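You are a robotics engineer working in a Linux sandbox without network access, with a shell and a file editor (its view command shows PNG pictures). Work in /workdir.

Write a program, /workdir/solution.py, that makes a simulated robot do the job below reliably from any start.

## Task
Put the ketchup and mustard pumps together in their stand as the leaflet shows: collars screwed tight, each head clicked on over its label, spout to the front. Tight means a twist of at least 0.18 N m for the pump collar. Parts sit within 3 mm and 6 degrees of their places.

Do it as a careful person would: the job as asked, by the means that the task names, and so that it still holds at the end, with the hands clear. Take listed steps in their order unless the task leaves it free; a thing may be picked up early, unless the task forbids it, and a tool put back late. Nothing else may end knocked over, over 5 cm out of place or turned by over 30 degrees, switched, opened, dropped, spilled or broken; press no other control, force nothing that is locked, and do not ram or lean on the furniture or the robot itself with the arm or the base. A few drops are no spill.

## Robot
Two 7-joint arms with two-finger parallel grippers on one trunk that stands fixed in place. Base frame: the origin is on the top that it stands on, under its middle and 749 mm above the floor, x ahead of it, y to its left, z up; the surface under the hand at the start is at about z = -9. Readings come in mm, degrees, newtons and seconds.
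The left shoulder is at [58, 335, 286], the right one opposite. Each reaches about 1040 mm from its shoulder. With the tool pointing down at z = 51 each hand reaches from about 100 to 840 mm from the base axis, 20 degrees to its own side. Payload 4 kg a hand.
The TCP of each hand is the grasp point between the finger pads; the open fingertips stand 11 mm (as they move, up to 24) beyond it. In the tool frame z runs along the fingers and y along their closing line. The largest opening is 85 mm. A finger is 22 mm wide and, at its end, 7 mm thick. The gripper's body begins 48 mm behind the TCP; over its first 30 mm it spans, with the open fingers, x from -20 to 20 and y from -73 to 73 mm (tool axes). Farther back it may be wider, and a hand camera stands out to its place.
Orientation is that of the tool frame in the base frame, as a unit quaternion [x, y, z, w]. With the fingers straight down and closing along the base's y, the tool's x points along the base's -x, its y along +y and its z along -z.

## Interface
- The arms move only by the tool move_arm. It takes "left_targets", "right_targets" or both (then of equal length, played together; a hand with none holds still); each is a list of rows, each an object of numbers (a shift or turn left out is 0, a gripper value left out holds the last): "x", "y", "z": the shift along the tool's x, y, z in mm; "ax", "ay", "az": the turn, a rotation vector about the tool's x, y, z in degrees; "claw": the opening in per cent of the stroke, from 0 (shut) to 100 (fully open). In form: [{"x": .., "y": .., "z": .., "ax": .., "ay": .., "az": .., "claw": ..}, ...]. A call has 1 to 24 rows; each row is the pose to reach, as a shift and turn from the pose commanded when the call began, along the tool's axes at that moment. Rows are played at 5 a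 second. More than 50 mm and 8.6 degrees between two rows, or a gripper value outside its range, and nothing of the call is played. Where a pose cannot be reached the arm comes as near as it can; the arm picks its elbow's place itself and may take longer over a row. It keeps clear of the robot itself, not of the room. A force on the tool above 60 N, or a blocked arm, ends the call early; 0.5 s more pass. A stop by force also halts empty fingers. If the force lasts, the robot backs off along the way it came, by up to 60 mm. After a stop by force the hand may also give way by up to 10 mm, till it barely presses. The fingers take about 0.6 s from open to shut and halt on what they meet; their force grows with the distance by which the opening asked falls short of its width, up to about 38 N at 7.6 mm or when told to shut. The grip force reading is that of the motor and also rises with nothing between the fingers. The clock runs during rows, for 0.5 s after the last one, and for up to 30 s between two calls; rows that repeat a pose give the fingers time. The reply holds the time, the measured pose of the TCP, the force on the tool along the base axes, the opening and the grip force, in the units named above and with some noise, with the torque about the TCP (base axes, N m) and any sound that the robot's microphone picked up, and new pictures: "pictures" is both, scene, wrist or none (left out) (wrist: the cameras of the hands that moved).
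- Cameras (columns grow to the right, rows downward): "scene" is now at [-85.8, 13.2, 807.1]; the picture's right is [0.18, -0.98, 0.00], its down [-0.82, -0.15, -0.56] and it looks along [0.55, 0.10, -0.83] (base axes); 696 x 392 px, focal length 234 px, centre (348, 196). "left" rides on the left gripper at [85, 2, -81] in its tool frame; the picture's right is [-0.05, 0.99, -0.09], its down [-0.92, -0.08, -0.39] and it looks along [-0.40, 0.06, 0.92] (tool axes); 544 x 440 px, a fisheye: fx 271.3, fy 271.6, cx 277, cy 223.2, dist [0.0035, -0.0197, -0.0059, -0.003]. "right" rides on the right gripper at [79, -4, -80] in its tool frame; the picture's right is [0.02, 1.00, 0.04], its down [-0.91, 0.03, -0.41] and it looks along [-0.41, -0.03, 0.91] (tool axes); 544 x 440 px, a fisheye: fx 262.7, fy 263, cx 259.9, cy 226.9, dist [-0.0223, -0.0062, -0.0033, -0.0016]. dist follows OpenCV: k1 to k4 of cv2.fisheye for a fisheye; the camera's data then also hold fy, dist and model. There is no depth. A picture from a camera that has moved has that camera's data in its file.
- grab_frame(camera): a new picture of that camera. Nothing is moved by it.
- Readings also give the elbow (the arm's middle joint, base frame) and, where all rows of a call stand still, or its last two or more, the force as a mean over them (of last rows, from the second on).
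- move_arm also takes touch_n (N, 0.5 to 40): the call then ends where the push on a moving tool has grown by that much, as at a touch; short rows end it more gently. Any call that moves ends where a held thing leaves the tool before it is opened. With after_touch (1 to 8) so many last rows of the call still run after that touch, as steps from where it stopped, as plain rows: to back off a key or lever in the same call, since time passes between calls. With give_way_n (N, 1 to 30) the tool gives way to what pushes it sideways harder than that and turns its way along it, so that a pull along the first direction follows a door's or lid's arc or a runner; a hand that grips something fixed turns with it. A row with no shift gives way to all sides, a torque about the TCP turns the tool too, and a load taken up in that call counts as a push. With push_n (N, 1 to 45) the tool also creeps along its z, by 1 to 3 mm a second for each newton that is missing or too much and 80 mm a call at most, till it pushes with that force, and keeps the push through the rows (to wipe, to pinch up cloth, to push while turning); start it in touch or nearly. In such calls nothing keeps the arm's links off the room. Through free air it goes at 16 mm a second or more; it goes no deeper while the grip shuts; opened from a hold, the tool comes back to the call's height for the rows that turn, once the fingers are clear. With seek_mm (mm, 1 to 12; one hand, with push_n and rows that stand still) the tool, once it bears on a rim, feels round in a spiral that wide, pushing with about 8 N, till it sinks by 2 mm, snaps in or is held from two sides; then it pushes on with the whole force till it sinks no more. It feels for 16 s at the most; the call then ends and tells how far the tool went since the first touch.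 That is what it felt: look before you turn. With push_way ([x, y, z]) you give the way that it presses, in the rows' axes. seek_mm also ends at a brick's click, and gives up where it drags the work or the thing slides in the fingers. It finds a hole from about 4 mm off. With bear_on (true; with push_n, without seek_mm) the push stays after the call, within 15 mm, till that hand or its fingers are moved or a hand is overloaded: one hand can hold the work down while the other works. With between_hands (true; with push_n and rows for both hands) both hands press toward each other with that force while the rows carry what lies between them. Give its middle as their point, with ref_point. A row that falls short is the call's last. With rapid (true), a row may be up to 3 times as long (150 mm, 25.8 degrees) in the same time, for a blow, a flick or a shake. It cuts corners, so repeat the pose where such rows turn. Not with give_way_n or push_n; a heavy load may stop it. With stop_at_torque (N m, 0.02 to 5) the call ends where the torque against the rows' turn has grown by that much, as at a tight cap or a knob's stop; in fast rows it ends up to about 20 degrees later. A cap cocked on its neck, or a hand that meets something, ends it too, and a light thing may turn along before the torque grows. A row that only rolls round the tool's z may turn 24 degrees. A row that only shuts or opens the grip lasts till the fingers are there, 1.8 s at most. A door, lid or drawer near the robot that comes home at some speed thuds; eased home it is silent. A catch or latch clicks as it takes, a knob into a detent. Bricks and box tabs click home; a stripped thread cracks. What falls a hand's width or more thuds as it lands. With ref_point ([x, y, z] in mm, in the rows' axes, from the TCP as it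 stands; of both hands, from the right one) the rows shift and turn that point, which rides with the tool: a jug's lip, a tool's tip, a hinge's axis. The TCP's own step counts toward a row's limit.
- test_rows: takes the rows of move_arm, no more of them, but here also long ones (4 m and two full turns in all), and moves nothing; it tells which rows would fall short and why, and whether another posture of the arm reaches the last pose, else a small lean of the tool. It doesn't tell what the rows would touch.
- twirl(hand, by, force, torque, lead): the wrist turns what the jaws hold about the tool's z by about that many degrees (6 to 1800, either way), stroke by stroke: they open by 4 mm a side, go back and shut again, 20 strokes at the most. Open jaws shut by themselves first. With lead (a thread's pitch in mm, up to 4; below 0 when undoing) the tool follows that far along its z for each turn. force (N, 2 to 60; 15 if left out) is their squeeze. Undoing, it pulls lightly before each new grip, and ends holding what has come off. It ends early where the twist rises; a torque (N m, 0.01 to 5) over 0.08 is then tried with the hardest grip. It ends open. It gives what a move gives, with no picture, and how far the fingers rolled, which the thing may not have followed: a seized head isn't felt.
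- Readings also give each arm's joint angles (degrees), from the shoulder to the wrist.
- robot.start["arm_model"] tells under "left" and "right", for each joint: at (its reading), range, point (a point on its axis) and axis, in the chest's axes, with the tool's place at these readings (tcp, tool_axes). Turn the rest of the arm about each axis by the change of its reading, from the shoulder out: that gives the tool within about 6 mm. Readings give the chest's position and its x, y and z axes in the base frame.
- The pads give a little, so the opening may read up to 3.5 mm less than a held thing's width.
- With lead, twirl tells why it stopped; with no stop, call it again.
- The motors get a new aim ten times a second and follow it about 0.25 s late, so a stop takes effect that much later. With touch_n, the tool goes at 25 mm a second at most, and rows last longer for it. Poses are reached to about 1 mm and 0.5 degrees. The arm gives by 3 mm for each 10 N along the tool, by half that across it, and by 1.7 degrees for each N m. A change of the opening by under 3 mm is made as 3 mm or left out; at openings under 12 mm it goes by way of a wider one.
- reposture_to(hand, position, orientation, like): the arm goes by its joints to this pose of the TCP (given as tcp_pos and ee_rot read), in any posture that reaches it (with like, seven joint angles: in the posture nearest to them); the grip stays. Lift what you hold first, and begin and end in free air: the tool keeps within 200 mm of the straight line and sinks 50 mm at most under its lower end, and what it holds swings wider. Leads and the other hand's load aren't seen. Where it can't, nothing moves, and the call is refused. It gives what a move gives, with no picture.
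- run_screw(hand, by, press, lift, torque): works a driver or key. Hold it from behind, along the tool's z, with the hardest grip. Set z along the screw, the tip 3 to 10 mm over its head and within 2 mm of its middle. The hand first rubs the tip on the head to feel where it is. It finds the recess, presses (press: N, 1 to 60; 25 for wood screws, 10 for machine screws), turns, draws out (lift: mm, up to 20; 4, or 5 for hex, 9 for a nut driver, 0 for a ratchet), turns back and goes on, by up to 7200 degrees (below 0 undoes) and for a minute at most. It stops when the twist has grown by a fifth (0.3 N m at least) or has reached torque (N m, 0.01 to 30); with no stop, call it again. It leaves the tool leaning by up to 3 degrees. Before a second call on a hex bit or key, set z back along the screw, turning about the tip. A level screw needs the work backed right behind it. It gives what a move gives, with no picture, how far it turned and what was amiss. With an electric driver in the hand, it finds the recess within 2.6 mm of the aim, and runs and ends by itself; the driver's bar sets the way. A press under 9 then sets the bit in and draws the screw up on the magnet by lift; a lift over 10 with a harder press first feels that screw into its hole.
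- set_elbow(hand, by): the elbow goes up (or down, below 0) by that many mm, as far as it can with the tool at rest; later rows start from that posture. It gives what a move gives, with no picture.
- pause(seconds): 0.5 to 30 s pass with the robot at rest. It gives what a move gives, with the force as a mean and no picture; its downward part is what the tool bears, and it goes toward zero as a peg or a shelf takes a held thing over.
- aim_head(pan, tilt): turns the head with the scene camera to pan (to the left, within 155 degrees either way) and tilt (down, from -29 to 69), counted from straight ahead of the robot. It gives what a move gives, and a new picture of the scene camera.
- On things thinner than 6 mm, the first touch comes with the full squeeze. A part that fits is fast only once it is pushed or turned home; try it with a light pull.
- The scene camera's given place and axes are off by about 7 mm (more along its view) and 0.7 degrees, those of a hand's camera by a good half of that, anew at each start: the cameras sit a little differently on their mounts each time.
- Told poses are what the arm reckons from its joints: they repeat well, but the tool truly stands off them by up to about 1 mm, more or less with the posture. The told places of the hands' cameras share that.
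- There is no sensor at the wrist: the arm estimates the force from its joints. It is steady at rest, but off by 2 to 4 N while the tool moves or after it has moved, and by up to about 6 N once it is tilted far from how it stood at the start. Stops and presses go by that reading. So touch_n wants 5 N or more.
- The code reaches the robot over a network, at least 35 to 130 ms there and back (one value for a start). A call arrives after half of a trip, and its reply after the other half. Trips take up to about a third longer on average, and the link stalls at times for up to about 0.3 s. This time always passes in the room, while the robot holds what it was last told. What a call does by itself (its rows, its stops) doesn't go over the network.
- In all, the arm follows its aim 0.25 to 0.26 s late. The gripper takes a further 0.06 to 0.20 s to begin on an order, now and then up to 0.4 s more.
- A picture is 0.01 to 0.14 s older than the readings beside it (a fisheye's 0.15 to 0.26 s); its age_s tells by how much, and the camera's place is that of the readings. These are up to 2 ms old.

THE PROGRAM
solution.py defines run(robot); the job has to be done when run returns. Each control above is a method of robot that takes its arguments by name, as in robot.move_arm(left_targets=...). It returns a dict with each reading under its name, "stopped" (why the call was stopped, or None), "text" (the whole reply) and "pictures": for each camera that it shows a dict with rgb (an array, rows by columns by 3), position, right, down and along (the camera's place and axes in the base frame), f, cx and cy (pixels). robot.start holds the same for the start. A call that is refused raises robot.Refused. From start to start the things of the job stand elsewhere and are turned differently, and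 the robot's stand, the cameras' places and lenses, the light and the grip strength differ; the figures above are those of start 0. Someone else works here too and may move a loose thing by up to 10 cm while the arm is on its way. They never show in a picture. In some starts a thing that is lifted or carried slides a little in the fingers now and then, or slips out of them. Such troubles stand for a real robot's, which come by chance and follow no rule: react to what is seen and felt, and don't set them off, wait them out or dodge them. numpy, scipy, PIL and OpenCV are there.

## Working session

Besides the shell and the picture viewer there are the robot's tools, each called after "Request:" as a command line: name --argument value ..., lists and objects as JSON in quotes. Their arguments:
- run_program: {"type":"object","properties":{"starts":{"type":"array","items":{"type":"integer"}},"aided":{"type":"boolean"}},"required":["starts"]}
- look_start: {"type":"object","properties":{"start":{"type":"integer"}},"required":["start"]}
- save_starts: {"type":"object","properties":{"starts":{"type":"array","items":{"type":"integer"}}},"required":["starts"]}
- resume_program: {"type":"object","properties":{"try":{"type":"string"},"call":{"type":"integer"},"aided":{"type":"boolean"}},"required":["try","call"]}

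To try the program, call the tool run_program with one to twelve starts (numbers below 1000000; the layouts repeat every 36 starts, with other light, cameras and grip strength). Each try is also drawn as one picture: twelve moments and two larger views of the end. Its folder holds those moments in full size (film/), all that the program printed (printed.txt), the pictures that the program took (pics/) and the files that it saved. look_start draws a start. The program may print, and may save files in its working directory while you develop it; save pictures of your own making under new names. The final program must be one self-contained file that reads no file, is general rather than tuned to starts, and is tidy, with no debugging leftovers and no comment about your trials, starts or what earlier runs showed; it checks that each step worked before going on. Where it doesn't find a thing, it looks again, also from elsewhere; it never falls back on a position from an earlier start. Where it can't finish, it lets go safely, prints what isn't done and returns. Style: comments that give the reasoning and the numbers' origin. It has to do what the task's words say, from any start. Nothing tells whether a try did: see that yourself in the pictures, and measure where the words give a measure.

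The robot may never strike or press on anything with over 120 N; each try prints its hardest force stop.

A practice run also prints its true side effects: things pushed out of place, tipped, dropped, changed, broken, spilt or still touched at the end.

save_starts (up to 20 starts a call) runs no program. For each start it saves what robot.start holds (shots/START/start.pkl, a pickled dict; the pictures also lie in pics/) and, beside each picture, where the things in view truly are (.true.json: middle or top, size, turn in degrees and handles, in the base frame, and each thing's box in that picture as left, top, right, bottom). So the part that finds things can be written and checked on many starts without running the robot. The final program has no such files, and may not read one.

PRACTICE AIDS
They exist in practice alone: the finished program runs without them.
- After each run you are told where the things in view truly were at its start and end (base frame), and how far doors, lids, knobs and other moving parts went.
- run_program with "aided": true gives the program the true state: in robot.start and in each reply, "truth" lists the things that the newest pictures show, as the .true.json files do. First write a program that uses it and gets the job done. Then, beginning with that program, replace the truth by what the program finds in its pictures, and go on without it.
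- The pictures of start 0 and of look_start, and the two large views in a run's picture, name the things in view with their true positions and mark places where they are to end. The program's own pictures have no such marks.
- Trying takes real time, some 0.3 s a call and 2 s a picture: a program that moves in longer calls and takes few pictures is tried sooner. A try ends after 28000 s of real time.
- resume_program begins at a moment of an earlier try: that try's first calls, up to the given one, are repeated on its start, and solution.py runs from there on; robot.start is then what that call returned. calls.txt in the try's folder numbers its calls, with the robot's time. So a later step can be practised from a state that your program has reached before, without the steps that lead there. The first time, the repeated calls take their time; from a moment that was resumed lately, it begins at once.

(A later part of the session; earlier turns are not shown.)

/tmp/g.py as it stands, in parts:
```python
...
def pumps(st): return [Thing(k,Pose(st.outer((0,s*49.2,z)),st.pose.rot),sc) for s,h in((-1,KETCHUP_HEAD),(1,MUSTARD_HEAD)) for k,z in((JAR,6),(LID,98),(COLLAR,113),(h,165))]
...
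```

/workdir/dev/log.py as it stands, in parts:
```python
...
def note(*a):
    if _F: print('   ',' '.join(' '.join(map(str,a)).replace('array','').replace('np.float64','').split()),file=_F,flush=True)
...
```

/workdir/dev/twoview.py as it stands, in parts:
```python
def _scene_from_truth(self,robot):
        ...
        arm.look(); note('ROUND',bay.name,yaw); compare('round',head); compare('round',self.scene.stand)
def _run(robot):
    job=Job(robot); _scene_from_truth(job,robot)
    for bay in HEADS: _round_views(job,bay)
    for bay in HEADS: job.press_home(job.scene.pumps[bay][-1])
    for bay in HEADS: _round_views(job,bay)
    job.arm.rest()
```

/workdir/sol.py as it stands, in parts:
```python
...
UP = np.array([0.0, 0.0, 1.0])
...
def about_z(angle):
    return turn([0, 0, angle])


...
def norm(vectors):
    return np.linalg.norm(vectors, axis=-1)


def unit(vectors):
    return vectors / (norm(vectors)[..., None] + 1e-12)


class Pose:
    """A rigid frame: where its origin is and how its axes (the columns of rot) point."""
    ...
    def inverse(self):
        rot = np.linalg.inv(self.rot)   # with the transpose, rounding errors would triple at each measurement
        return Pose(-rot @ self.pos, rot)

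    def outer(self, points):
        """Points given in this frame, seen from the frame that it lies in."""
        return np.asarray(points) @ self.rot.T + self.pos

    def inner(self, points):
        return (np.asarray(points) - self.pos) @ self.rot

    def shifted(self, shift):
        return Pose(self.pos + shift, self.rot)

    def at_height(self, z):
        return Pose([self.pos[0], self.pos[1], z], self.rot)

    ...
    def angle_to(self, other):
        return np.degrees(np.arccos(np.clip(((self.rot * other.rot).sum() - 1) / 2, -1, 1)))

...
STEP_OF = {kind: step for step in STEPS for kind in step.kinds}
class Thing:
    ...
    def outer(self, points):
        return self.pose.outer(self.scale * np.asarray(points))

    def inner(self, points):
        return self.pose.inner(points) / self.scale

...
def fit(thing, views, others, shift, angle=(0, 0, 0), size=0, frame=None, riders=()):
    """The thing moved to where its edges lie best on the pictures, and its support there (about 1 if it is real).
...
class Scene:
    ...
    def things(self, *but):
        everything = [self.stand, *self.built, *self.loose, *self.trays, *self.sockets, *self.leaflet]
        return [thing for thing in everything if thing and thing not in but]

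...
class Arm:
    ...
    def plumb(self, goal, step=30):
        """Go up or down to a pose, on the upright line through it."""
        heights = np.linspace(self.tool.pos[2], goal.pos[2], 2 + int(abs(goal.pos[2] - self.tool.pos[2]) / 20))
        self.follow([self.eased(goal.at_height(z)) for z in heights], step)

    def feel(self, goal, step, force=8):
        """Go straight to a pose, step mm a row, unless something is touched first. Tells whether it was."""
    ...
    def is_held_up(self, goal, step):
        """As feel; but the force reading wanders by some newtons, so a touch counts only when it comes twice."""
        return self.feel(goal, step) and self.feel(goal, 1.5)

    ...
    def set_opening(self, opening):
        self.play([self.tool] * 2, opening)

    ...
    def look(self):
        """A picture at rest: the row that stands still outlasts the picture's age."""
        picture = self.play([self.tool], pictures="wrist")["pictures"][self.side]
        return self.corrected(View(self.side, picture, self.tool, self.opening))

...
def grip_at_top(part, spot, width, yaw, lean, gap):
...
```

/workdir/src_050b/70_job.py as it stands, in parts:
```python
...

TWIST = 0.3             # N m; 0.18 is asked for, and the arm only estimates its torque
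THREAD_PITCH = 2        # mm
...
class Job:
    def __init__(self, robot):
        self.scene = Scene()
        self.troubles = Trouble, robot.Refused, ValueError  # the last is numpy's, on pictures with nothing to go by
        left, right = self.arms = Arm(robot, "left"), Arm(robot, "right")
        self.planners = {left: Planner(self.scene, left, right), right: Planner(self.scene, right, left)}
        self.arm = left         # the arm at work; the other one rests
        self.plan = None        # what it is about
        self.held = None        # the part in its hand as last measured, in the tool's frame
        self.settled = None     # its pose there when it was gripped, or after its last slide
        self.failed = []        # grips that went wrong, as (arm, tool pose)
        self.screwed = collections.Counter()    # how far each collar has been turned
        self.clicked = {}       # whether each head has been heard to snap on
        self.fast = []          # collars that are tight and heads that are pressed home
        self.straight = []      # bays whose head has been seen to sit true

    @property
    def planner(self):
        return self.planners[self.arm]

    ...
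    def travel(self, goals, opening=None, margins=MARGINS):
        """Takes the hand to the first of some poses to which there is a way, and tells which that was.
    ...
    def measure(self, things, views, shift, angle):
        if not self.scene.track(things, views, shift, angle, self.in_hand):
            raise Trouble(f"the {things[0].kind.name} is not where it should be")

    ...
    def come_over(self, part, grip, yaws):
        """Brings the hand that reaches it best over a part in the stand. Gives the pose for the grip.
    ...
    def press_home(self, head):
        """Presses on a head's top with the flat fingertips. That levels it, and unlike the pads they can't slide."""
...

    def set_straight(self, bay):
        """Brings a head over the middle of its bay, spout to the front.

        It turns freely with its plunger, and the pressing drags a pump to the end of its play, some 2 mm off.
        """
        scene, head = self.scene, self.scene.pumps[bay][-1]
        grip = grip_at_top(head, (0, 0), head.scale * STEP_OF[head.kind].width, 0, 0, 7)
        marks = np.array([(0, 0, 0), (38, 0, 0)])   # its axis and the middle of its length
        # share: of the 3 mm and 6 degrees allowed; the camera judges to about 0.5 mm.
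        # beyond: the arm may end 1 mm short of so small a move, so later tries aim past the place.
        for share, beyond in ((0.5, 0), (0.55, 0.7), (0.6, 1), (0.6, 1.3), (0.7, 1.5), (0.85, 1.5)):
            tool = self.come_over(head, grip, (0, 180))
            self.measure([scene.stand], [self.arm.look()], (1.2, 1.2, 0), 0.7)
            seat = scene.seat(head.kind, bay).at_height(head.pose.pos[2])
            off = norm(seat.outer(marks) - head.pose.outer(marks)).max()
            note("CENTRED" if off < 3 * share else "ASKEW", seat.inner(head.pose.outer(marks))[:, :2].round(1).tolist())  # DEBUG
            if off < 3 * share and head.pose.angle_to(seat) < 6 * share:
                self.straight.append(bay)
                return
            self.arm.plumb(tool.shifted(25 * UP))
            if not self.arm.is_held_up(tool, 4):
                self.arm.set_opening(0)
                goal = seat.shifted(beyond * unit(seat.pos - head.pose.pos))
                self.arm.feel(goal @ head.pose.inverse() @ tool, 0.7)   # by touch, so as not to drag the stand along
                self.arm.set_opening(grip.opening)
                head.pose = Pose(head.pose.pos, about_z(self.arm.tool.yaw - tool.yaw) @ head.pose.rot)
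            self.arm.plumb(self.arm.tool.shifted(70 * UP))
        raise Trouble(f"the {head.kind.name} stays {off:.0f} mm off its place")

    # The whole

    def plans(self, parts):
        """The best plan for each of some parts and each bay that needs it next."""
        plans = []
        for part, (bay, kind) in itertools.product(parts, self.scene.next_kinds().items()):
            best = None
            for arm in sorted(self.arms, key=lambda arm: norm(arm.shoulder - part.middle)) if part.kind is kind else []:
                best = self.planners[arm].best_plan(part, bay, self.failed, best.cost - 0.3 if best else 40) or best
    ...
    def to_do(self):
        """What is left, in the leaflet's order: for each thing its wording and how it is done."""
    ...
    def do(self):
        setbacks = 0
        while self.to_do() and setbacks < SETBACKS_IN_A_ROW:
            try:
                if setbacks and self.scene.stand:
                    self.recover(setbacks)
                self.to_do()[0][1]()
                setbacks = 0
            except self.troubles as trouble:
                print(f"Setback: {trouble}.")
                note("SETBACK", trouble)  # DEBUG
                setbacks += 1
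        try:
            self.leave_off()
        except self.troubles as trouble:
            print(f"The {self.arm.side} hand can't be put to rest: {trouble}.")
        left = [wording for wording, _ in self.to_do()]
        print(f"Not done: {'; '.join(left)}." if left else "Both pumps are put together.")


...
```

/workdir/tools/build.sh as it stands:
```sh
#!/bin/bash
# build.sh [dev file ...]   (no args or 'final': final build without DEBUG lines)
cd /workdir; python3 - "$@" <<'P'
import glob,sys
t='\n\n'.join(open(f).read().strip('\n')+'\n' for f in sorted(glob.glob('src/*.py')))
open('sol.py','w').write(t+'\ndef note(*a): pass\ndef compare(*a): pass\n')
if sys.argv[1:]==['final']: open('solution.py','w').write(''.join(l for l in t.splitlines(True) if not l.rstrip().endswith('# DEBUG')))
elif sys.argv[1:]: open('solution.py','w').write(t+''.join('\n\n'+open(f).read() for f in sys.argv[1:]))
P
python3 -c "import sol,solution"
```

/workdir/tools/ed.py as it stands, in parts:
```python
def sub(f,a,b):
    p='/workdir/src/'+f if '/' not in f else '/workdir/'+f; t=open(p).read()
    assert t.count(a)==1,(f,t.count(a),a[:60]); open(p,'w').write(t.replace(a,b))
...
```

```bash
cd /workdir && cat tools/ed.py && python3 - <<'EOF'
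import sys; sys.path.insert(0,'tools')
from ed import sub
f='src/70_job.py'; t=open(f).read()
a=t.index('    def set_straight(self, bay):'); b=t.index('    # The whole')
new='''    def inspect(self, head):
        """From over a head, measures it and the stand. Tells whether the head stands level.

        It takes views from two sides: to a single one, a head that nods looks like one that is shifted.
        """
        arm, views = self.arm, [self.arm.look()]
        self.travel(sorted((arm.tool @ Pose(rot=about_z(roll)) for roll in (90, -90)), key=self.planner.strain))
        views.append(arm.look())
        self.measure([self.scene.stand], views, (1.2, 1.2, 0), 0.7)
        seen = fit(head, views, self.scene.things(head), (1.2, 1.2, 1.5), (1, 3, 1.5))[0]
        note("NOD %.1f" % seen.pose.tilt)  # DEBUG
        head.pose = Pose(seen.middle, about_z(seen.pose.yaw)).at_height(head.pose.pos[2])
        return seen.pose.tilt < 6.5     # under 6 degrees in truth: the drooping spout reads as 1 to 3 more

    def set_straight(self, bay):
        """Checks that a head is over the middle of its bay, spout to the front, and corrects it once if not.

        It turns freely with its plunger, and the pressing drags a pump to the end of its play, some 2 mm off.
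        """
        head, tries = self.scene.pumps[bay][-1], self.corrections[bay]
        grip = grip_at_top(head, (0, 0), head.scale * STEP_OF[head.kind].width, 0, 0, 7)
        tool = self.come_over(head, grip, (0, 180))
        arm, level = self.arm, self.inspect(head)
        seat = self.scene.seat(head.kind, bay).at_height(head.pose.pos[2])
        marks = np.array([(0, 0, 0), (38, 0, 0)])   # its axis and the middle of its length
        share = max(norm(seat.outer(marks) - head.pose.outer(marks)).max() / 3, head.pose.angle_to(seat) / 6)
        note("CENTRED" if tries == 3 or level and share < GOOD_ENOUGH[tries] else "ASKEW", seat.inner(head.pose.outer(marks))[:, :2].round(1).tolist())  # DEBUG
        if tries == len(GOOD_ENOUGH) or level and share < GOOD_ENOUGH[tries]:
            self.straight[bay] = level and share < 1
            return
        self.corrections[bay] += 1
        if not level:
            self.press_home(head)
            return
        arm.plumb(tool.shifted(25 * UP))
        if not arm.is_held_up(tool, 4):
            arm.set_opening(0)
            goal = seat.shifted(0.6 * unit(seat.pos - head.pose.pos))   # so small a move ends up to 1 mm short
            arm.feel(goal @ head.pose.inverse() @ tool, 0.7)    # by touch, so as not to drag the stand along
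            arm.set_opening(grip.opening)
            head.pose = Pose(head.pose.pos, about_z(arm.tool.yaw - tool.yaw) @ head.pose.rot)
        arm.plumb(arm.tool.shifted(70 * UP))

'''
open(f,'w').write(t[:a]+new+t[b:])
sub(f,'''TWIST = 0.3 ''','''# The shares of the allowed 3 mm and 6 degrees under which a head is left alone, after 0, 1 and 2 corrections.
# The camera judges to 0.5 mm. Each correction makes the head nod by half a degree more, so three is the most.
GOOD_ENOUGH = 0.55, 0.62, 0.72

TWIST = 0.3 ''')
sub(f,'''        self.straight = []      # bays whose head has been seen to sit true
''','''        self.corrections = collections.Counter()    # how often each bay's head has been set right
        self.straight = {}      # for the bays that have had their last check: whether the head sits true
''')
sub(f,'''        left = [wording for wording, _ in self.to_do()]
''','''        left = [wording for wording, _ in self.to_do()]
        left += [f"getting the {bay.name} within 3 mm and 6 degrees" for bay, true in self.straight.items() if not true]
''')
EOF
python3 - <<'EOF'
t=open('/workdir/dev/twoview.py').read()
a=t.index('def _run(robot)')
open('/workdir/dev/straight.py','w').write(t[:a]+'''def _run(robot):
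    job=Job(robot); _scene_from_truth(job,robot); job.do()
''')
EOF
tools/build.sh dev/log.py dev/straight.py; awk 'length>120 && !/# DEBUG$/' src/*.py
```

```text
def sub(f,a,b):
    p='/workdir/src/'+f if '/' not in f else '/workdir/'+f; t=open(p).read()
    assert t.count(a)==1,(f,t.count(a),a[:60]); open(p,'w').write(t.replace(a,b))
def between(f,a,b,new):
    p='/workdir/src/'+f; t=open(p).read(); assert t.count(a)==1,(f,t.count(a),a); i=t.index(a); j=t.index(b,i+1) if b else len(t)
    open(p,'w').write(t[:i]+new+t[j:])
```

Request:
resume_program --try "050_start6207" --call 956 --aided true

```text
start 6207: the program ran to its end; ended at 1504 s after 127 calls; force stops 0; side effects: none; picture: runs/058_start6207/film.png
truly, at the start (base frame, mm): sauce jar middle [655.0, -334.0, 50.0], turned -38.0 degrees; pump lid middle [596.0, -249.0, 14.0], turned -32.0 degrees; pump barrel middle [819.0, -319.0, 57.0], turned -54.0 degrees; pump plunger middle [670.0, -234.0, 49.0], turned 159.0 degrees; sauce jar middle [213.0, 191.0, 50.0], turned -61.0 degrees; pump lid middle [291.0, 137.0, 14.0], turned 119.0 degrees; pump barrel middle [433.0, 182.0, 57.0], turned -153.0 degrees; pump spring middle [474.0, 140.0, 27.0], turned 79.0 degrees; pump plunger middle [308.0, 219.0, 49.0], turned -133.0 degrees; pump collar middle [725.0, -203.0, 14.0], turned -157.0 degrees; ketchup pump head middle [758.0, -256.0, 19.0], turned 135.0 degrees; pump collar middle [376.0, 260.0, 14.0], turned -41.0 degrees; mustard pump head middle [245.0, 307.0, 13.0], turned 56.0 degrees; sauce pump leaflet middle [418.0, -431.0, 123.0], turned 120.0 degrees; sauce pump stand middle [434.0, -73.0, 27.0], turned 135.0 degrees; mustard pump tray middle [293.0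, 211.0, 12.0], turned 138.0 degrees
truly, at the end (base frame, mm): sauce jar middle [468.0, -107.0, 53.0], turned -45.0 degrees; pump lid middle [468.0, -107.0, 107.0], turned -45.0 degrees; pump plunger middle [468.0, -107.0, 123.0], turned 179.0 degrees; sauce jar middle [399.0, -40.0, 53.0], turned -45.0 degrees; pump lid middle [398.0, -40.0, 107.0], turned 135.0 degrees; pump plunger middle [398.0, -39.0, 123.0], turned -148.0 degrees; pump collar middle [468.0, -107.0, 122.0], turned -100.0 degrees; ketchup pump head middle [495.0, -80.0, 174.0], turned 135.0 degrees; pump collar middle [398.0, -40.0, 122.0], turned -161.0 degrees; mustard pump head middle [424.0, -12.0, 173.0], turned 136.0 degrees; sauce pump leaflet middle [418.0, -431.0, 123.0], turned 120.0 degrees
Both pumps are put together.
```

```bash
cd /workdir; cat runs/058*/printed.txt; python3 tools/rounds.py 058; grep -E "NOD|press_home|SETBACK" runs/058*/log.txt
```

```text
Both pumps are put together.
start6207 r +1 yaw  -90 CENTRED [[0.4, 0.8], [38.4, 1.3]]  l(-2.1 0.3 t0) p(-1.4 1.1 t1) h(-0.9 1.8 t2)
start6207 r -1 yaw  -90 ASKEW [[0.0, -0.2], [38.0, 0.1]]  l(-1.4 0.4 t0) p(-1.4 0.4 t0) h(-0.9 1.1 t8)
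start6207 r -1 yaw  -90 CENTRED [[1.6, -0.0], [39.6, -0.3]]  l(0.0 0.4 t0) p(0.0 0.4 t2) h(1.3 0.4 t1)
    NOD 3.6
    NOD 8.8
    press_home 2.3 True
    NOD 2.1
```

```bash
cd /workdir && tools/build.sh dev/log.py
```

```text
(no output)
```

Request:
run_program --starts '[6207,5874,4033,6243,5910,6541]' --aided true

```text
start 6207: the program ran to its end; ended at 1096 s after 722 calls; force stops 0; side effects: none; picture: runs/059_start6207/film.png
truly, at the start (base frame, mm): sauce jar middle [655.0, -334.0, 50.0], turned -38.0 degrees; pump lid middle [596.0, -249.0, 14.0], turned -32.0 degrees; pump barrel middle [819.0, -319.0, 57.0], turned -54.0 degrees; pump plunger middle [670.0, -234.0, 49.0], turned 159.0 degrees; sauce jar middle [213.0, 191.0, 50.0], turned -61.0 degrees; pump lid middle [291.0, 137.0, 14.0], turned 119.0 degrees; pump barrel middle [433.0, 182.0, 57.0], turned -153.0 degrees; pump spring middle [474.0, 140.0, 27.0], turned 79.0 degrees; pump plunger middle [308.0, 219.0, 49.0], turned -133.0 degrees; pump collar middle [725.0, -203.0, 14.0], turned -157.0 degrees; ketchup pump head middle [758.0, -256.0, 19.0], turned 135.0 degrees; pump collar middle [376.0, 260.0, 14.0], turned -41.0 degrees; mustard pump head middle [245.0, 307.0, 13.0], turned 56.0 degrees; sauce pump leaflet middle [418.0, -431.0, 123.0], turned 120.0 degrees; sauce pump stand middle [434.0, -73.0, 27.0], turned 135.0 degrees; mustard pump tray middle [293.0, 211.0, 12.0], turned 138.0 degrees
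truly, at the end (base frame, mm): sauce jar middle [468.0, -107.0, 53.0], turned -44.0 degrees; pump lid middle [467.0, -108.0, 107.0], turned -44.0 degrees; pump plunger middle [468.0, -108.0, 123.0], turned 173.0 degrees; sauce jar middle [399.0, -40.0, 53.0], turned -44.0 degrees; pump lid middle [399.0, -40.0, 107.0], turned 136.0 degrees; pump plunger middle [399.0, -39.0, 123.0], turned -150.0 degrees; pump collar middle [467.0, -108.0, 122.0], turned -98.0 degrees; ketchup pump head middle [495.0, -81.0, 173.0], turned 135.0 degrees; pump collar middle [399.0, -40.0, 122.0], turned -101.0 degrees; mustard pump head middle [425.0, -13.0, 174.0], turned 135.0 degrees; sauce pump leaflet middle [418.0, -431.0, 123.0], turned 120.0 degrees
Both pumps are put together.

start 5874: the program ran to its end; ended at 1084 s after 746 calls; force stops 0; side effects: none; picture: runs/059_start5874/film.png
truly, at the start (base frame, mm): sauce jar middle [495.0, -343.0, 50.0], turned -107.0 degrees; pump lid middle [538.0, -232.0, 16.0], turned -110.0 degrees; pump barrel middle [557.0, -152.0, 57.0], turned -171.0 degrees; pump spring middle [406.0, -216.0, 28.0], turned -124.0 degrees; pump plunger middle [619.0, -298.0, 49.0], turned 130.0 degrees; sauce jar middle [466.0, 346.0, 50.0], turned -75.0 degrees; pump lid middle [506.0, 242.0, 16.0], turned -96.0 degrees; pump barrel middle [481.0, 438.0, 57.0], turned -74.0 degrees; pump spring middle [371.0, 268.0, 28.0], turned 120.0 degrees; pump plunger middle [560.0, 304.0, 49.0], turned -17.0 degrees; pump collar middle [666.0, -329.0, 16.0], turned -58.0 degrees; ketchup pump head middle [620.0, -389.0, 20.0], turned 74.0 degrees; pump collar middle [613.0, 328.0, 16.0], turned 151.0 degrees; mustard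 pump head middle [591.0, 368.0, 20.0], turned 104.0 degrees; mustard pump tray middle [546.0, 291.0, 13.0], turned 104.0 degrees; sauce pump stand middle [486.0, 6.0, 28.0], turned 94.0 degrees
truly, at the end (base frame, mm): sauce jar middle [489.0, -40.0, 53.0], turned -86.0 degrees; pump lid middle [488.0, -41.0, 105.0], turned -86.0 degrees; pump plunger middle [489.0, -41.0, 121.0], turned 168.0 degrees; sauce jar middle [482.0, 52.0, 53.0], turned -86.0 degrees; pump lid middle [482.0, 52.0, 105.0], turned -86.0 degrees; pump plunger middle [482.0, 53.0, 121.0], turned -40.0 degrees; pump collar middle [482.0, 52.0, 120.0], turned 144.0 degrees; ketchup pump head middle [525.0, -38.0, 169.0], turned 94.0 degrees; pump collar middle [488.0, -41.0, 120.0], turned -156.0 degrees; mustard pump head middle [518.0, 55.0, 170.0], turned 94.0 degrees; sauce pump leaflet middle [259.0, -310.0, 125.0], turned 105.0 degrees
Both pumps are put together.

start 4033: the program ran to its end; ended at 1140 s after 777 calls; force stops 0; side effects: none; picture: runs/059_start4033/film.png
truly, at the start (base frame, mm): sauce jar middle [733.0, -331.0, 50.0], turned 132.0 degrees; pump lid middle [650.0, -268.0, 14.0], turned 122.0 degrees; pump barrel middle [680.0, -12.0, 57.0], turned -133.0 degrees; pump spring middle [656.0, -53.0, 27.0], turned 55.0 degrees; pump plunger middle [739.0, -209.0, 49.0], turned 75.0 degrees; sauce jar middle [215.0, 214.0, 50.0], turned -38.0 degrees; pump lid middle [303.0, 144.0, 14.0], turned -32.0 degrees; pump barrel middle [464.0, 171.0, 57.0], turned 101.0 degrees; pump spring middle [380.0, 105.0, 27.0], turned 44.0 degrees; pump plunger middle [297.0, 255.0, 49.0], turned -20.0 degrees; pump collar middle [757.0,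 -154.0, 14.0], turned 111.0 degrees; ketchup pump head middle [811.0, -223.0, 19.0], turned 148.0 degrees; pump collar middle [377.0, 280.0, 14.0], turned -11.0 degrees; mustard pump head middle [287.0, 322.0, 19.0], turned 139.0 degrees; mustard pump tray middle [295.0, 227.0, 11.0], turned 139.0 degrees; sauce pump stand middle [457.0, -41.0, 27.0], turned 134.0 degrees
truly, at the end (base frame, mm): sauce jar middle [491.0, -77.0, 53.0], turned 134.0 degrees; pump lid middle [491.0, -77.0, 109.0], turned 134.0 degrees; pump plunger middle [491.0, -76.0, 126.0], turned 86.0 degrees; sauce jar middle [423.0, -5.0, 53.0], turned -46.0 degrees; pump lid middle [423.0, -5.0, 109.0], turned -46.0 degrees; pump plunger middle [423.0, -4.0, 126.0], turned -36.0 degrees; pump collar middle [423.0, -5.0, 125.0], turned 109.0 degrees; ketchup pump head middle [519.0, -49.0, 178.0], turned 134.0 degrees; pump collar middle [491.0, -77.0, 125.0], turned -108.0 degrees; mustard pump head middle [451.0, 23.0, 178.0], turned 134.0 degrees; sauce pump leaflet middle [461.0, -387.0, 120.0], turned 122.0 degrees
Setback: the lid is not where it should be.
Both pumps are put together.

start 6243: the program ran to its end; ended at 1071 s after 723 calls; force stops 0; side effects: none; picture: runs/059_start6243/film.png
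truly, at the start (base frame, mm): sauce jar middle [655.0, -334.0, 50.0], turned -38.0 degrees; pump lid middle [596.0, -249.0, 14.0], turned -32.0 degrees; pump barrel middle [819.0, -319.0, 57.0], turned -54.0 degrees; pump plunger middle [670.0, -234.0, 49.0], turned 159.0 degrees; sauce jar middle [213.0, 191.0, 50.0], turned -61.0 degrees; pump lid middle [291.0, 137.0, 14.0], turned 119.0 degrees; pump barrel middle [433.0, 182.0, 57.0], turned -153.0 degrees; pump spring middle [474.0, 140.0, 27.0], turned 79.0 degrees; pump plunger middle [308.0, 219.0, 49.0], turned -133.0 degrees; pump collar middle [725.0, -203.0, 14.0], turned -157.0 degrees; ketchup pump head middle [758.0, -256.0, 19.0], turned 135.0 degrees; pump collar middle [376.0, 260.0, 14.0], turned -41.0 degrees; mustard pump head middle [245.0, 307.0, 13.0], turned 56.0 degrees; sauce pump stand middle [434.0, -73.0, 27.0], turned 135.0 degrees; sauce pump leaflet middle [418.0, -431.0, 123.0], turned 120.0 degrees; mustard pump tray middle [293.0, 211.0, 12.0], turned 138.0 degrees
truly, at the end (base frame, mm): sauce jar middle [469.0, -107.0, 53.0], turned -45.0 degrees; pump lid middle [468.0, -107.0, 107.0], turned -45.0 degrees; pump plunger middle [469.0, -107.0, 123.0], turned 172.0 degrees; sauce jar middle [400.0, -40.0, 53.0], turned -44.0 degrees; pump lid middle [400.0, -40.0, 107.0], turned 136.0 degrees; pump plunger middle [400.0, -39.0, 123.0], turned -144.0 degrees; pump collar middle [468.0, -107.0, 122.0], turned -101.0 degrees; ketchup pump head middle [495.0, -79.0, 173.0], turned 136.0 degrees; pump collar middle [400.0, -40.0, 122.0], turned -98.0 degrees; mustard pump head middle [425.0, -13.0, 174.0], turned 136.0 degrees; sauce pump leaflet middle [418.0, -431.0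, 123.0], turned 120.0 degrees
Both pumps are put together.

start 5910: the program ran to its end; ended at 1149 s after 747 calls; force stops 0; side effects: none; picture: runs/059_start5910/film.png
truly, at the start (base frame, mm): sauce jar middle [495.0, -343.0, 50.0], turned -107.0 degrees; pump lid middle [538.0, -232.0, 16.0], turned -110.0 degrees; pump barrel middle [557.0, -152.0, 57.0], turned -171.0 degrees; pump spring middle [406.0, -216.0, 28.0], turned -124.0 degrees; pump plunger middle [619.0, -298.0, 49.0], turned 130.0 degrees; sauce jar middle [466.0, 346.0, 50.0], turned -75.0 degrees; pump lid middle [506.0, 242.0, 16.0], turned -96.0 degrees; pump barrel middle [481.0, 438.0, 57.0], turned -74.0 degrees; pump spring middle [371.0, 268.0, 28.0], turned 120.0 degrees; pump plunger middle [560.0, 304.0, 49.0], turned -17.0 degrees; pump collar middle [666.0, -329.0, 16.0], turned -58.0 degrees; ketchup pump head middle [620.0, -389.0, 20.0], turned 74.0 degrees; pump collar middle [613.0, 328.0, 16.0], turned 151.0 degrees; mustard pump head middle [591.0, 368.0, 20.0], turned 104.0 degrees; sauce pump stand middle [486.0, 6.0, 28.0], turned 94.0 degrees; sauce pump leaflet middle [259.0, -310.0, 125.0], turned 105.0 degrees
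truly, at the end (base frame, mm): sauce jar middle [490.0, -40.0, 53.0], turned -86.0 degrees; pump lid middle [489.0, -41.0, 105.0], turned -86.0 degrees; pump plunger middle [490.0, -41.0, 121.0], turned 166.0 degrees; sauce jar middle [482.0, 53.0, 53.0], turned -86.0 degrees; pump lid middle [481.0, 54.0, 105.0], turned -86.0 degrees; pump plunger middle [482.0, 54.0, 121.0], turned -39.0 degrees; pump collar middle [489.0, -41.0, 120.0], turned 154.0 degrees; ketchup pump head middle [526.0, -38.0, 170.0], turned 94.0 degrees; pump collar middle [481.0, 54.0, 120.0], turned -156.0 degrees; mustard pump head middle [518.0, 56.0, 170.0], turned 93.0 degrees; sauce pump leaflet middle [259.0, -310.0, 125.0], turned 105.0 degrees
Both pumps are put together.

start 6541: the program ran to its end; ended at 1088 s after 771 calls; force stops 0; side effects: none; picture: runs/059_start6541/film.png
truly, at the start (base frame, mm): sauce jar middle [471.0, -167.0, 53.0], turned -67.0 degrees; pump lid middle [416.0, -45.0, 17.0], turned 113.0 degrees; pump barrel middle [454.0, 45.0, 60.0], turned 30.0 degrees; pump spring middle [374.0, -188.0, 30.0], turned 25.0 degrees; pump plunger middle [517.0, -71.0, 52.0], turned 36.0 degrees; sauce jar middle [457.0, 579.0, 53.0], turned 75.0 degrees; pump lid middle [454.0, 495.0, 17.0], turned 77.0 degrees; pump barrel middle [641.0, 357.0, 60.0], turned -163.0 degrees; pump spring middle [366.0, 575.0, 30.0], turned 88.0 degrees; pump plunger middle [554.0, 506.0, 52.0], turned -178.0 degrees; pump collar middle [606.0, -61.0, 17.0], turned 111.0 degrees; ketchup pump head middle [596.0, -123.0, 22.0], turned 113.0 degrees; pump collar middle [569.0, 355.0, 13.0], turned -65.0 degrees; mustard pump head middle [589.0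, 570.0, 22.0], turned 82.0 degrees; sauce pump leaflet middle [197.0, -28.0, 128.0], turned 80.0 degrees; ketchup pump tray middle [508.0, -86.0, 14.0], turned 113.0 degrees
truly, at the end (base frame, mm): sauce jar middle [463.0, 138.0, 56.0], turned -92.0 degrees; pump lid middle [462.0, 139.0, 112.0], turned 88.0 degrees; pump plunger middle [463.0, 139.0, 129.0], turned 64.0 degrees; sauce jar middle [466.0, 237.0, 56.0], turned 88.0 degrees; pump lid middle [465.0, 237.0, 112.0], turned 88.0 degrees; pump plunger middle [466.0, 237.0, 129.0], turned 149.0 degrees; pump collar middle [465.0, 237.0, 128.0], turned -103.0 degrees; ketchup pump head middle [502.0, 138.0, 180.0], turned 88.0 degrees; pump collar middle [462.0, 139.0, 128.0], turned -8.0 degrees; mustard pump head middle [505.0, 236.0, 181.0], turned 88.0 degrees; mustard pump tray middle [514.0, 512.0, 14.0], turned 83.0 degrees
Setback: the collar is not where it should be.
Both pumps are put together.
```

```bash
cd /workdir; python3 tools/rounds.py 059; grep -hE "NOD" runs/059*/log.txt | tr -d '\n'; echo; python3 tools/final_off.py 059 -v
```

```text
start4033 l +1 yaw  -89 ASKEW [[2.0, -0.5], [40.0, -0.0]]  l(1.3 -1.1 t0) p(2.7 -1.1 t1) h(2.8 -0.4 t1)
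start4033 l +1 yaw  -90 ASKEW [[1.8, 0.5], [39.8, 0.6]]  l(0.6 -0.4 t0) p(1.2 0.3 t1) h(2.1 0.3 t1)
start4033 l +1 yaw  -90 CENTRED [[1.8, 0.5], [39.8, 0.6]]  l(0.6 -0.4 t0) p(1.2 0.3 t1) h(2.1 0.3 t2)
start4033 l -1 yaw  -91 ASKEW [[1.8, 0.7], [39.8, -0.0]]  l(0.1 1.2 t0) p(0.9 0.5 t1) h(1.7 0.4 t1)
start4033 l -1 yaw  -90 ASKEW [[1.7, 0.9], [39.7, 0.9]]  l(-0.6 0.4 t0) h(1.7 0.4 t2)
start4033 l -1 yaw  -90 CENTRED [[0.8, 1.0], [38.8, 0.8]]  l(-0.6 0.4 t0) p(0.1 1.2 t1) h(1.0 1.1 t2)
start5874 l +1 yaw  -90 ASKEW [[2.0, 0.5], [40.0, 0.4]]  l(0.3 0.2 t0) p(1.3 0.1 t1) h(1.6 0.6 t1)
start5874 l +1 yaw  -90 CENTRED [[0.3, 0.1], [38.3, 0.3]]  l(-0.8 -0.8 t0) p(-0.7 0.2 t1) h(-0.4 -0.3 t1)
start5874 l -1 yaw  -89 ASKEW [[3.3, 1.3], [41.3, 1.7]]  l(0.9 1.8 t0) p(1.8 1.7 t2) h(2.2 2.2 t2)
start5874 l -1 yaw  -90 ASKEW [[1.3, 1.8], [39.3, 1.7]]  l(-1.1 1.9 t0) p(-0.1 1.8 t2) h(0.2 2.3 t2)
start5874 l -1 yaw  -90 CENTRED [[0.9, 1.1], [38.9, 1.0]]  l(-1.3 -0.1 t0) p(-0.3 -0.2 t2) h(0.1 0.3 t2)
start5910 l +1 yaw  -90 ASKEW [[2.5, -0.6], [40.5, -0.3]]  l(1.2 -0.9 t0) p(2.3 0.0 t1) h(2.6 -0.5 t1)
start5910 l +1 yaw  -90 CENTRED [[0.2, 0.9], [38.2, 0.4]]  l(-1.6 1.3 t0) p(-0.6 1.2 t1) h(-0.4 0.7 t2)
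start5910 l -1 yaw  -89 ASKEW [[2.2, 0.6], [40.2, 0.6]]  l(0.8 0.8 t0) p(0.8 0.8 t1) h(2.1 1.2 t1)
start5910 l -1 yaw  -90 ASKEW [[1.6, 0.8], [39.6, 1.1]]  l(-0.2 0.8 t0) p(0.8 0.8 t1) h(1.1 1.3 t2)
start5910 l -1 yaw  -90 CENTRED [[0.9, 0.1], [38.9, 0.2]]  l(-0.3 -0.2 t0) p(0.7 -0.2 t1) h(1.1 0.3 t2)
start6207 l +1 yaw  -89 ASKEW [[1.7, 0.2], [39.7, 1.2]]  l(-0.0 -0.4 t0) p(0.7 0.3 t0) h(-0.2 1.1 t1)
start6207 l +1 yaw  -90 CENTRED [[0.8, 0.3], [38.8, 0.3]]  l(-1.4 -0.4 t0) p(-0.7 0.3 t1) h(-0.9 0.3 t1)
start6207 l -1 yaw  -90 ASKEW [[2.4, 0.6], [40.4, 0.4]]  l(0.0 0.4 t0) p(0.7 1.1 t1) h(2.0 1.1 t1)
start6207 l -1 yaw  -90 CENTRED [[1.0, -0.1], [39.0, -0.2]]  l(-1.4 0.4 t0) p(-0.7 -0.3 t1) h(0.6 -0.3 t1)
start6243 l +1 yaw  -90 CENTRED [[0.3, 0.3], [38.3, 0.3]]  l(-0.7 -1.1 t0) p(-0.0 -0.4 t0) h(-0.9 0.3 t0)
start6243 l -1 yaw  -90 ASKEW [[2.6, 0.6], [40.6, -0.0]]  l(0.7 -0.3 t0) p(1.4 0.4 t2) h(2.7 0.4 t2)
start6243 l -1 yaw  -90 ASKEW [[2.2, 0.9], [40.2, 0.7]]  l(0.0 0.4 t0) p(0.7 1.1 t2) h(2.0 1.1 t2)
start6243 l -1 yaw  -90 CENTRED [[2.0, 0.5], [40.0, 0.5]]  l(0.0 0.4 t0) p(0.7 -0.3 t2) h(2.0 1.1 t3)
start6541 l +1 yaw  -89 ASKEW [[2.3, 1.0], [40.3, 1.8]]  l(0.3 0.1 t0) p(0.2 1.1 t1) h(1.2 1.4 t1)
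start6541 l +1 yaw  -90 CENTRED [[1.3, 0.5], [39.3, 0.5]]  l(-1.7 0.0 t0) p(-0.7 0.1 t1) h(0.2 0.4 t2)
start6541 l -1 yaw  -89 ASKEW [[3.5, 0.9], [41.5, 0.8]]  l(1.7 1.0 t0) p(1.7 1.0 t1) h(2.6 1.3 t1)
start6541 l -1 yaw  -89 ASKEW [[1.3, 1.0], [39.3, 1.4]]  l(-1.3 0.9 t0) p(-0.3 0.9 t1) h(0.6 2.3 t2)
start6541 l -1 yaw  -90 CENTRED [[1.5, 1.0], [39.5, 1.1]]  l(-1.3 1.9 t0) p(-0.3 1.9 t2) h(0.6 2.3 t2)
    NOD 2.3    NOD 2.9    NOD 3.5    NOD 2.8    NOD 4.1    NOD 3.2    NOD 3.3    NOD 3.5    NOD 3.9    NOD 3.9    NOD 4.5    NOD 2.3    NOD 3.3    NOD 2.5    NOD 3.4    NOD 3.0    NOD 3.7    NOD 3.7    NOD 3.8    NOD 4.4    NOD 1.8    NOD 2.5    NOD 3.4    NOD 3.6    NOD 2.9    NOD 3.6    NOD 3.0    NOD 4.0    NOD 4.3
59_start4033 sc 1.016 stand moved [0. 0.] 0.0 heads [array([0.9, 1.2, 2. , 0. ]), array([2. , 0.2, 2. , 0. ])] [36.0, 111.0, 28.0]
59_start5874 sc 0.952 stand moved [0. 0.] 0.0 heads [array([0.1, 0.2, 2. , 0. ]), array([-0.4, -0.2,  1. ,  0. ])] [34.0, 104.0, 26.0]
59_start5910 sc 0.952 stand moved [0. 0.] 0.0 heads [array([1.1, 0.2, 2. , 0. ]), array([-0.3,  0.8,  2. , -1. ])] [34.0, 104.0, 26.0]
59_start6207 sc 0.984 stand moved [0. 0.] 0.0 heads [array([ 0.6, -0.4,  1. ,  0. ]), array([-0.8,  0.4,  1. ,  0. ])] [35.0, 108.0, 27.0]
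59_start6243 sc 0.984 stand moved [0. 0.] 0.0 heads [array([2., 1., 3., 1.]), array([-0.8,  0.4,  0. ,  1. ])] [35.0, 108.0, 27.0]
59_start6541 sc 1.012 stand moved [0. 0.] 0.0 heads [array([0.7, 2.1, 2. , 0. ]), array([0.3, 0.6, 2. , 0. ])] [36.0, 111.0, 28.0]
        forward lateral outward z tilt yaw
jar      12 mean [-0.3  0.1 -0.4 55.6  0.   0.2] sd [0.6 0.6 0.4 0.3 0.  0.4] r max 1.5, >3: 0
lid      12 mean [ -0.9   0.1  -0.3 110.5   0.    0.2] sd [0.7 0.8 0.7 0.2 0.  0.4] r max 2.2, >3: 0
barrel   12 mean [-0.7  0.3  0.1 75.3  0.  -6. ] sd [ 0.6  0.7  0.8  0.4  0.  52. ] r max 2.2, >3: 0
spring   12 mean [ -0.6   0.4  -0.1  60.2   0.1 -10.9] sd [ 0.9  0.7  0.8 35.5  0.3 55.2] r max 2.3, >3: 0
plunger  12 mean [ -0.1   0.3   0.  127.1   1.2  39.1] sd [ 0.7  0.7  0.8  0.1  0.6 39.1] r max 1.8, >3: 0
collar   12 mean [ -0.9   0.1  -0.3 126.1   0.  -21.8] sd [ 0.7  0.8  0.7  0.1  0.  53. ] r max 2.2, >3: 0
head     12 mean [  0.5   0.5  -0.2 178.3   1.7   0.1] sd [0.9 0.6 0.8 0.5 0.7 0.5] r max 2.2, >3: 0
```

```bash
cd /workdir && tools/build.sh final && cp solution.py solution_060.py && wc -l solution.py && awk 'length>120' solution.py | head; grep -nE "DEBUG|note\(|compare\(|truth|open\(|pickle|start [0-9]|run [0-9]" solution.py | head; python3 -m pyflakes solution.py 2>&1 | head; grep -n "GOOD_ENOUGH" solution.py; python3 -c "
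s=[7131,7243,7350,7463,7571,7682,7790,7903,8016,8125,8238,8349]; print([x%36 for x in s])"; sed -n '/def inspect/,/# The whole/p' solution.py
```

```text
2016 solution.py
1883:        return seen.pose.tilt < 6.5     # under 6 degrees in truth: the drooping spout reads as 1 to 3 more
python3.13: No module named pyflakes
1526:GOOD_ENOUGH = 0.55, 0.62, 0.72
1897:        if tries == len(GOOD_ENOUGH) or level and share < GOOD_ENOUGH[tries]:
[3, 7, 6, 11, 11, 14, 14, 19, 24, 25, 30, 33]
    def inspect(self, head):
        """From over a head, measures it and the stand. Tells whether the head stands level.

        It takes views from two sides: to a single one, a head that nods looks like one that is shifted.
        """
        arm, views = self.arm, [self.arm.look()]
        self.travel(sorted((arm.tool @ Pose(rot=about_z(roll)) for roll in (90, -90)), key=self.planner.strain))
        views.append(arm.look())
        self.measure([self.scene.stand], views, (1.2, 1.2, 0), 0.7)
        seen = fit(head, views, self.scene.things(head), (1.2, 1.2, 1.5), (1, 3, 1.5))[0]
        head.pose = Pose(seen.middle, about_z(seen.pose.yaw)).at_height(head.pose.pos[2])
        return seen.pose.tilt < 6.5     # under 6 degrees in truth: the drooping spout reads as 1 to 3 more

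    def set_straight(self, bay):
        """Checks that a head is over the middle of its bay, spout to the front, and corrects it once if not.

        It turns freely with its plunger, and the pressing drags a pump to the end of its play, some 2 mm off.
        """
        head, tries = self.scene.pumps[bay][-1], self.corrections[bay]
        grip = grip_at_top(head, (0, 0), head.scale * STEP_OF[head.kind].width, 0, 0, 7)
        tool = self.come_over(head, grip, (0, 180))
        arm, level = self.arm, self.inspect(head)
        seat = self.scene.seat(head.kind, bay).at_height(head.pose.pos[2])
        marks = np.array([(0, 0, 0), (38, 0, 0)])   # its axis and the middle of its length
        share = max(norm(seat.outer(marks) - head.pose.outer(marks)).max() / 3, head.pose.angle_to(seat) / 6)
        if tries == len(GOOD_ENOUGH) or level and share < GOOD_ENOUGH[tries]:
            self.straight[bay] = level and share < 1
            return
        self.corrections[bay] += 1
        if not level:
            self.press_home(head)
            return
        arm.plumb(tool.shifted(25 * UP))
        if not arm.is_held_up(tool, 4):
            arm.set_opening(0)
            goal = seat.shifted(0.6 * unit(seat.pos - head.pose.pos))   # so small a move ends up to 1 mm short
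            arm.feel(goal @ head.pose.inverse() @ tool, 0.7)    # by touch, so as not to drag the stand along
            arm.set_opening(grip.opening)
            head.pose = Pose(head.pose.pos, about_z(arm.tool.yaw - tool.yaw) @ head.pose.rot)
        arm.plumb(arm.tool.shifted(70 * UP))

    # The whole
```

```bash
cd /workdir && python3 - <<'EOF'
import sys; sys.path.insert(0,'tools')
from ed import sub
sub('70_job.py','# under 6 degrees in truth: the drooping spout reads as 1 to 3 more','# 6 degrees are allowed, and the drooping spout reads as 1 to 3 more')
print([7128+108*i+r for i,r in enumerate((1,4,6,9,12,15,18,22,24,27,31,34))],7128%36)
EOF
tools/build.sh final && cp solution.py solution_060.py && awk 'length>120' solution.py | head -3; grep -cE "DEBUG|note\(|compare\(|truth" solution.py
```

```text
[7129, 7240, 7350, 7461, 7572, 7683, 7794, 7906, 8016, 8127, 8239, 8350] 0
0
```

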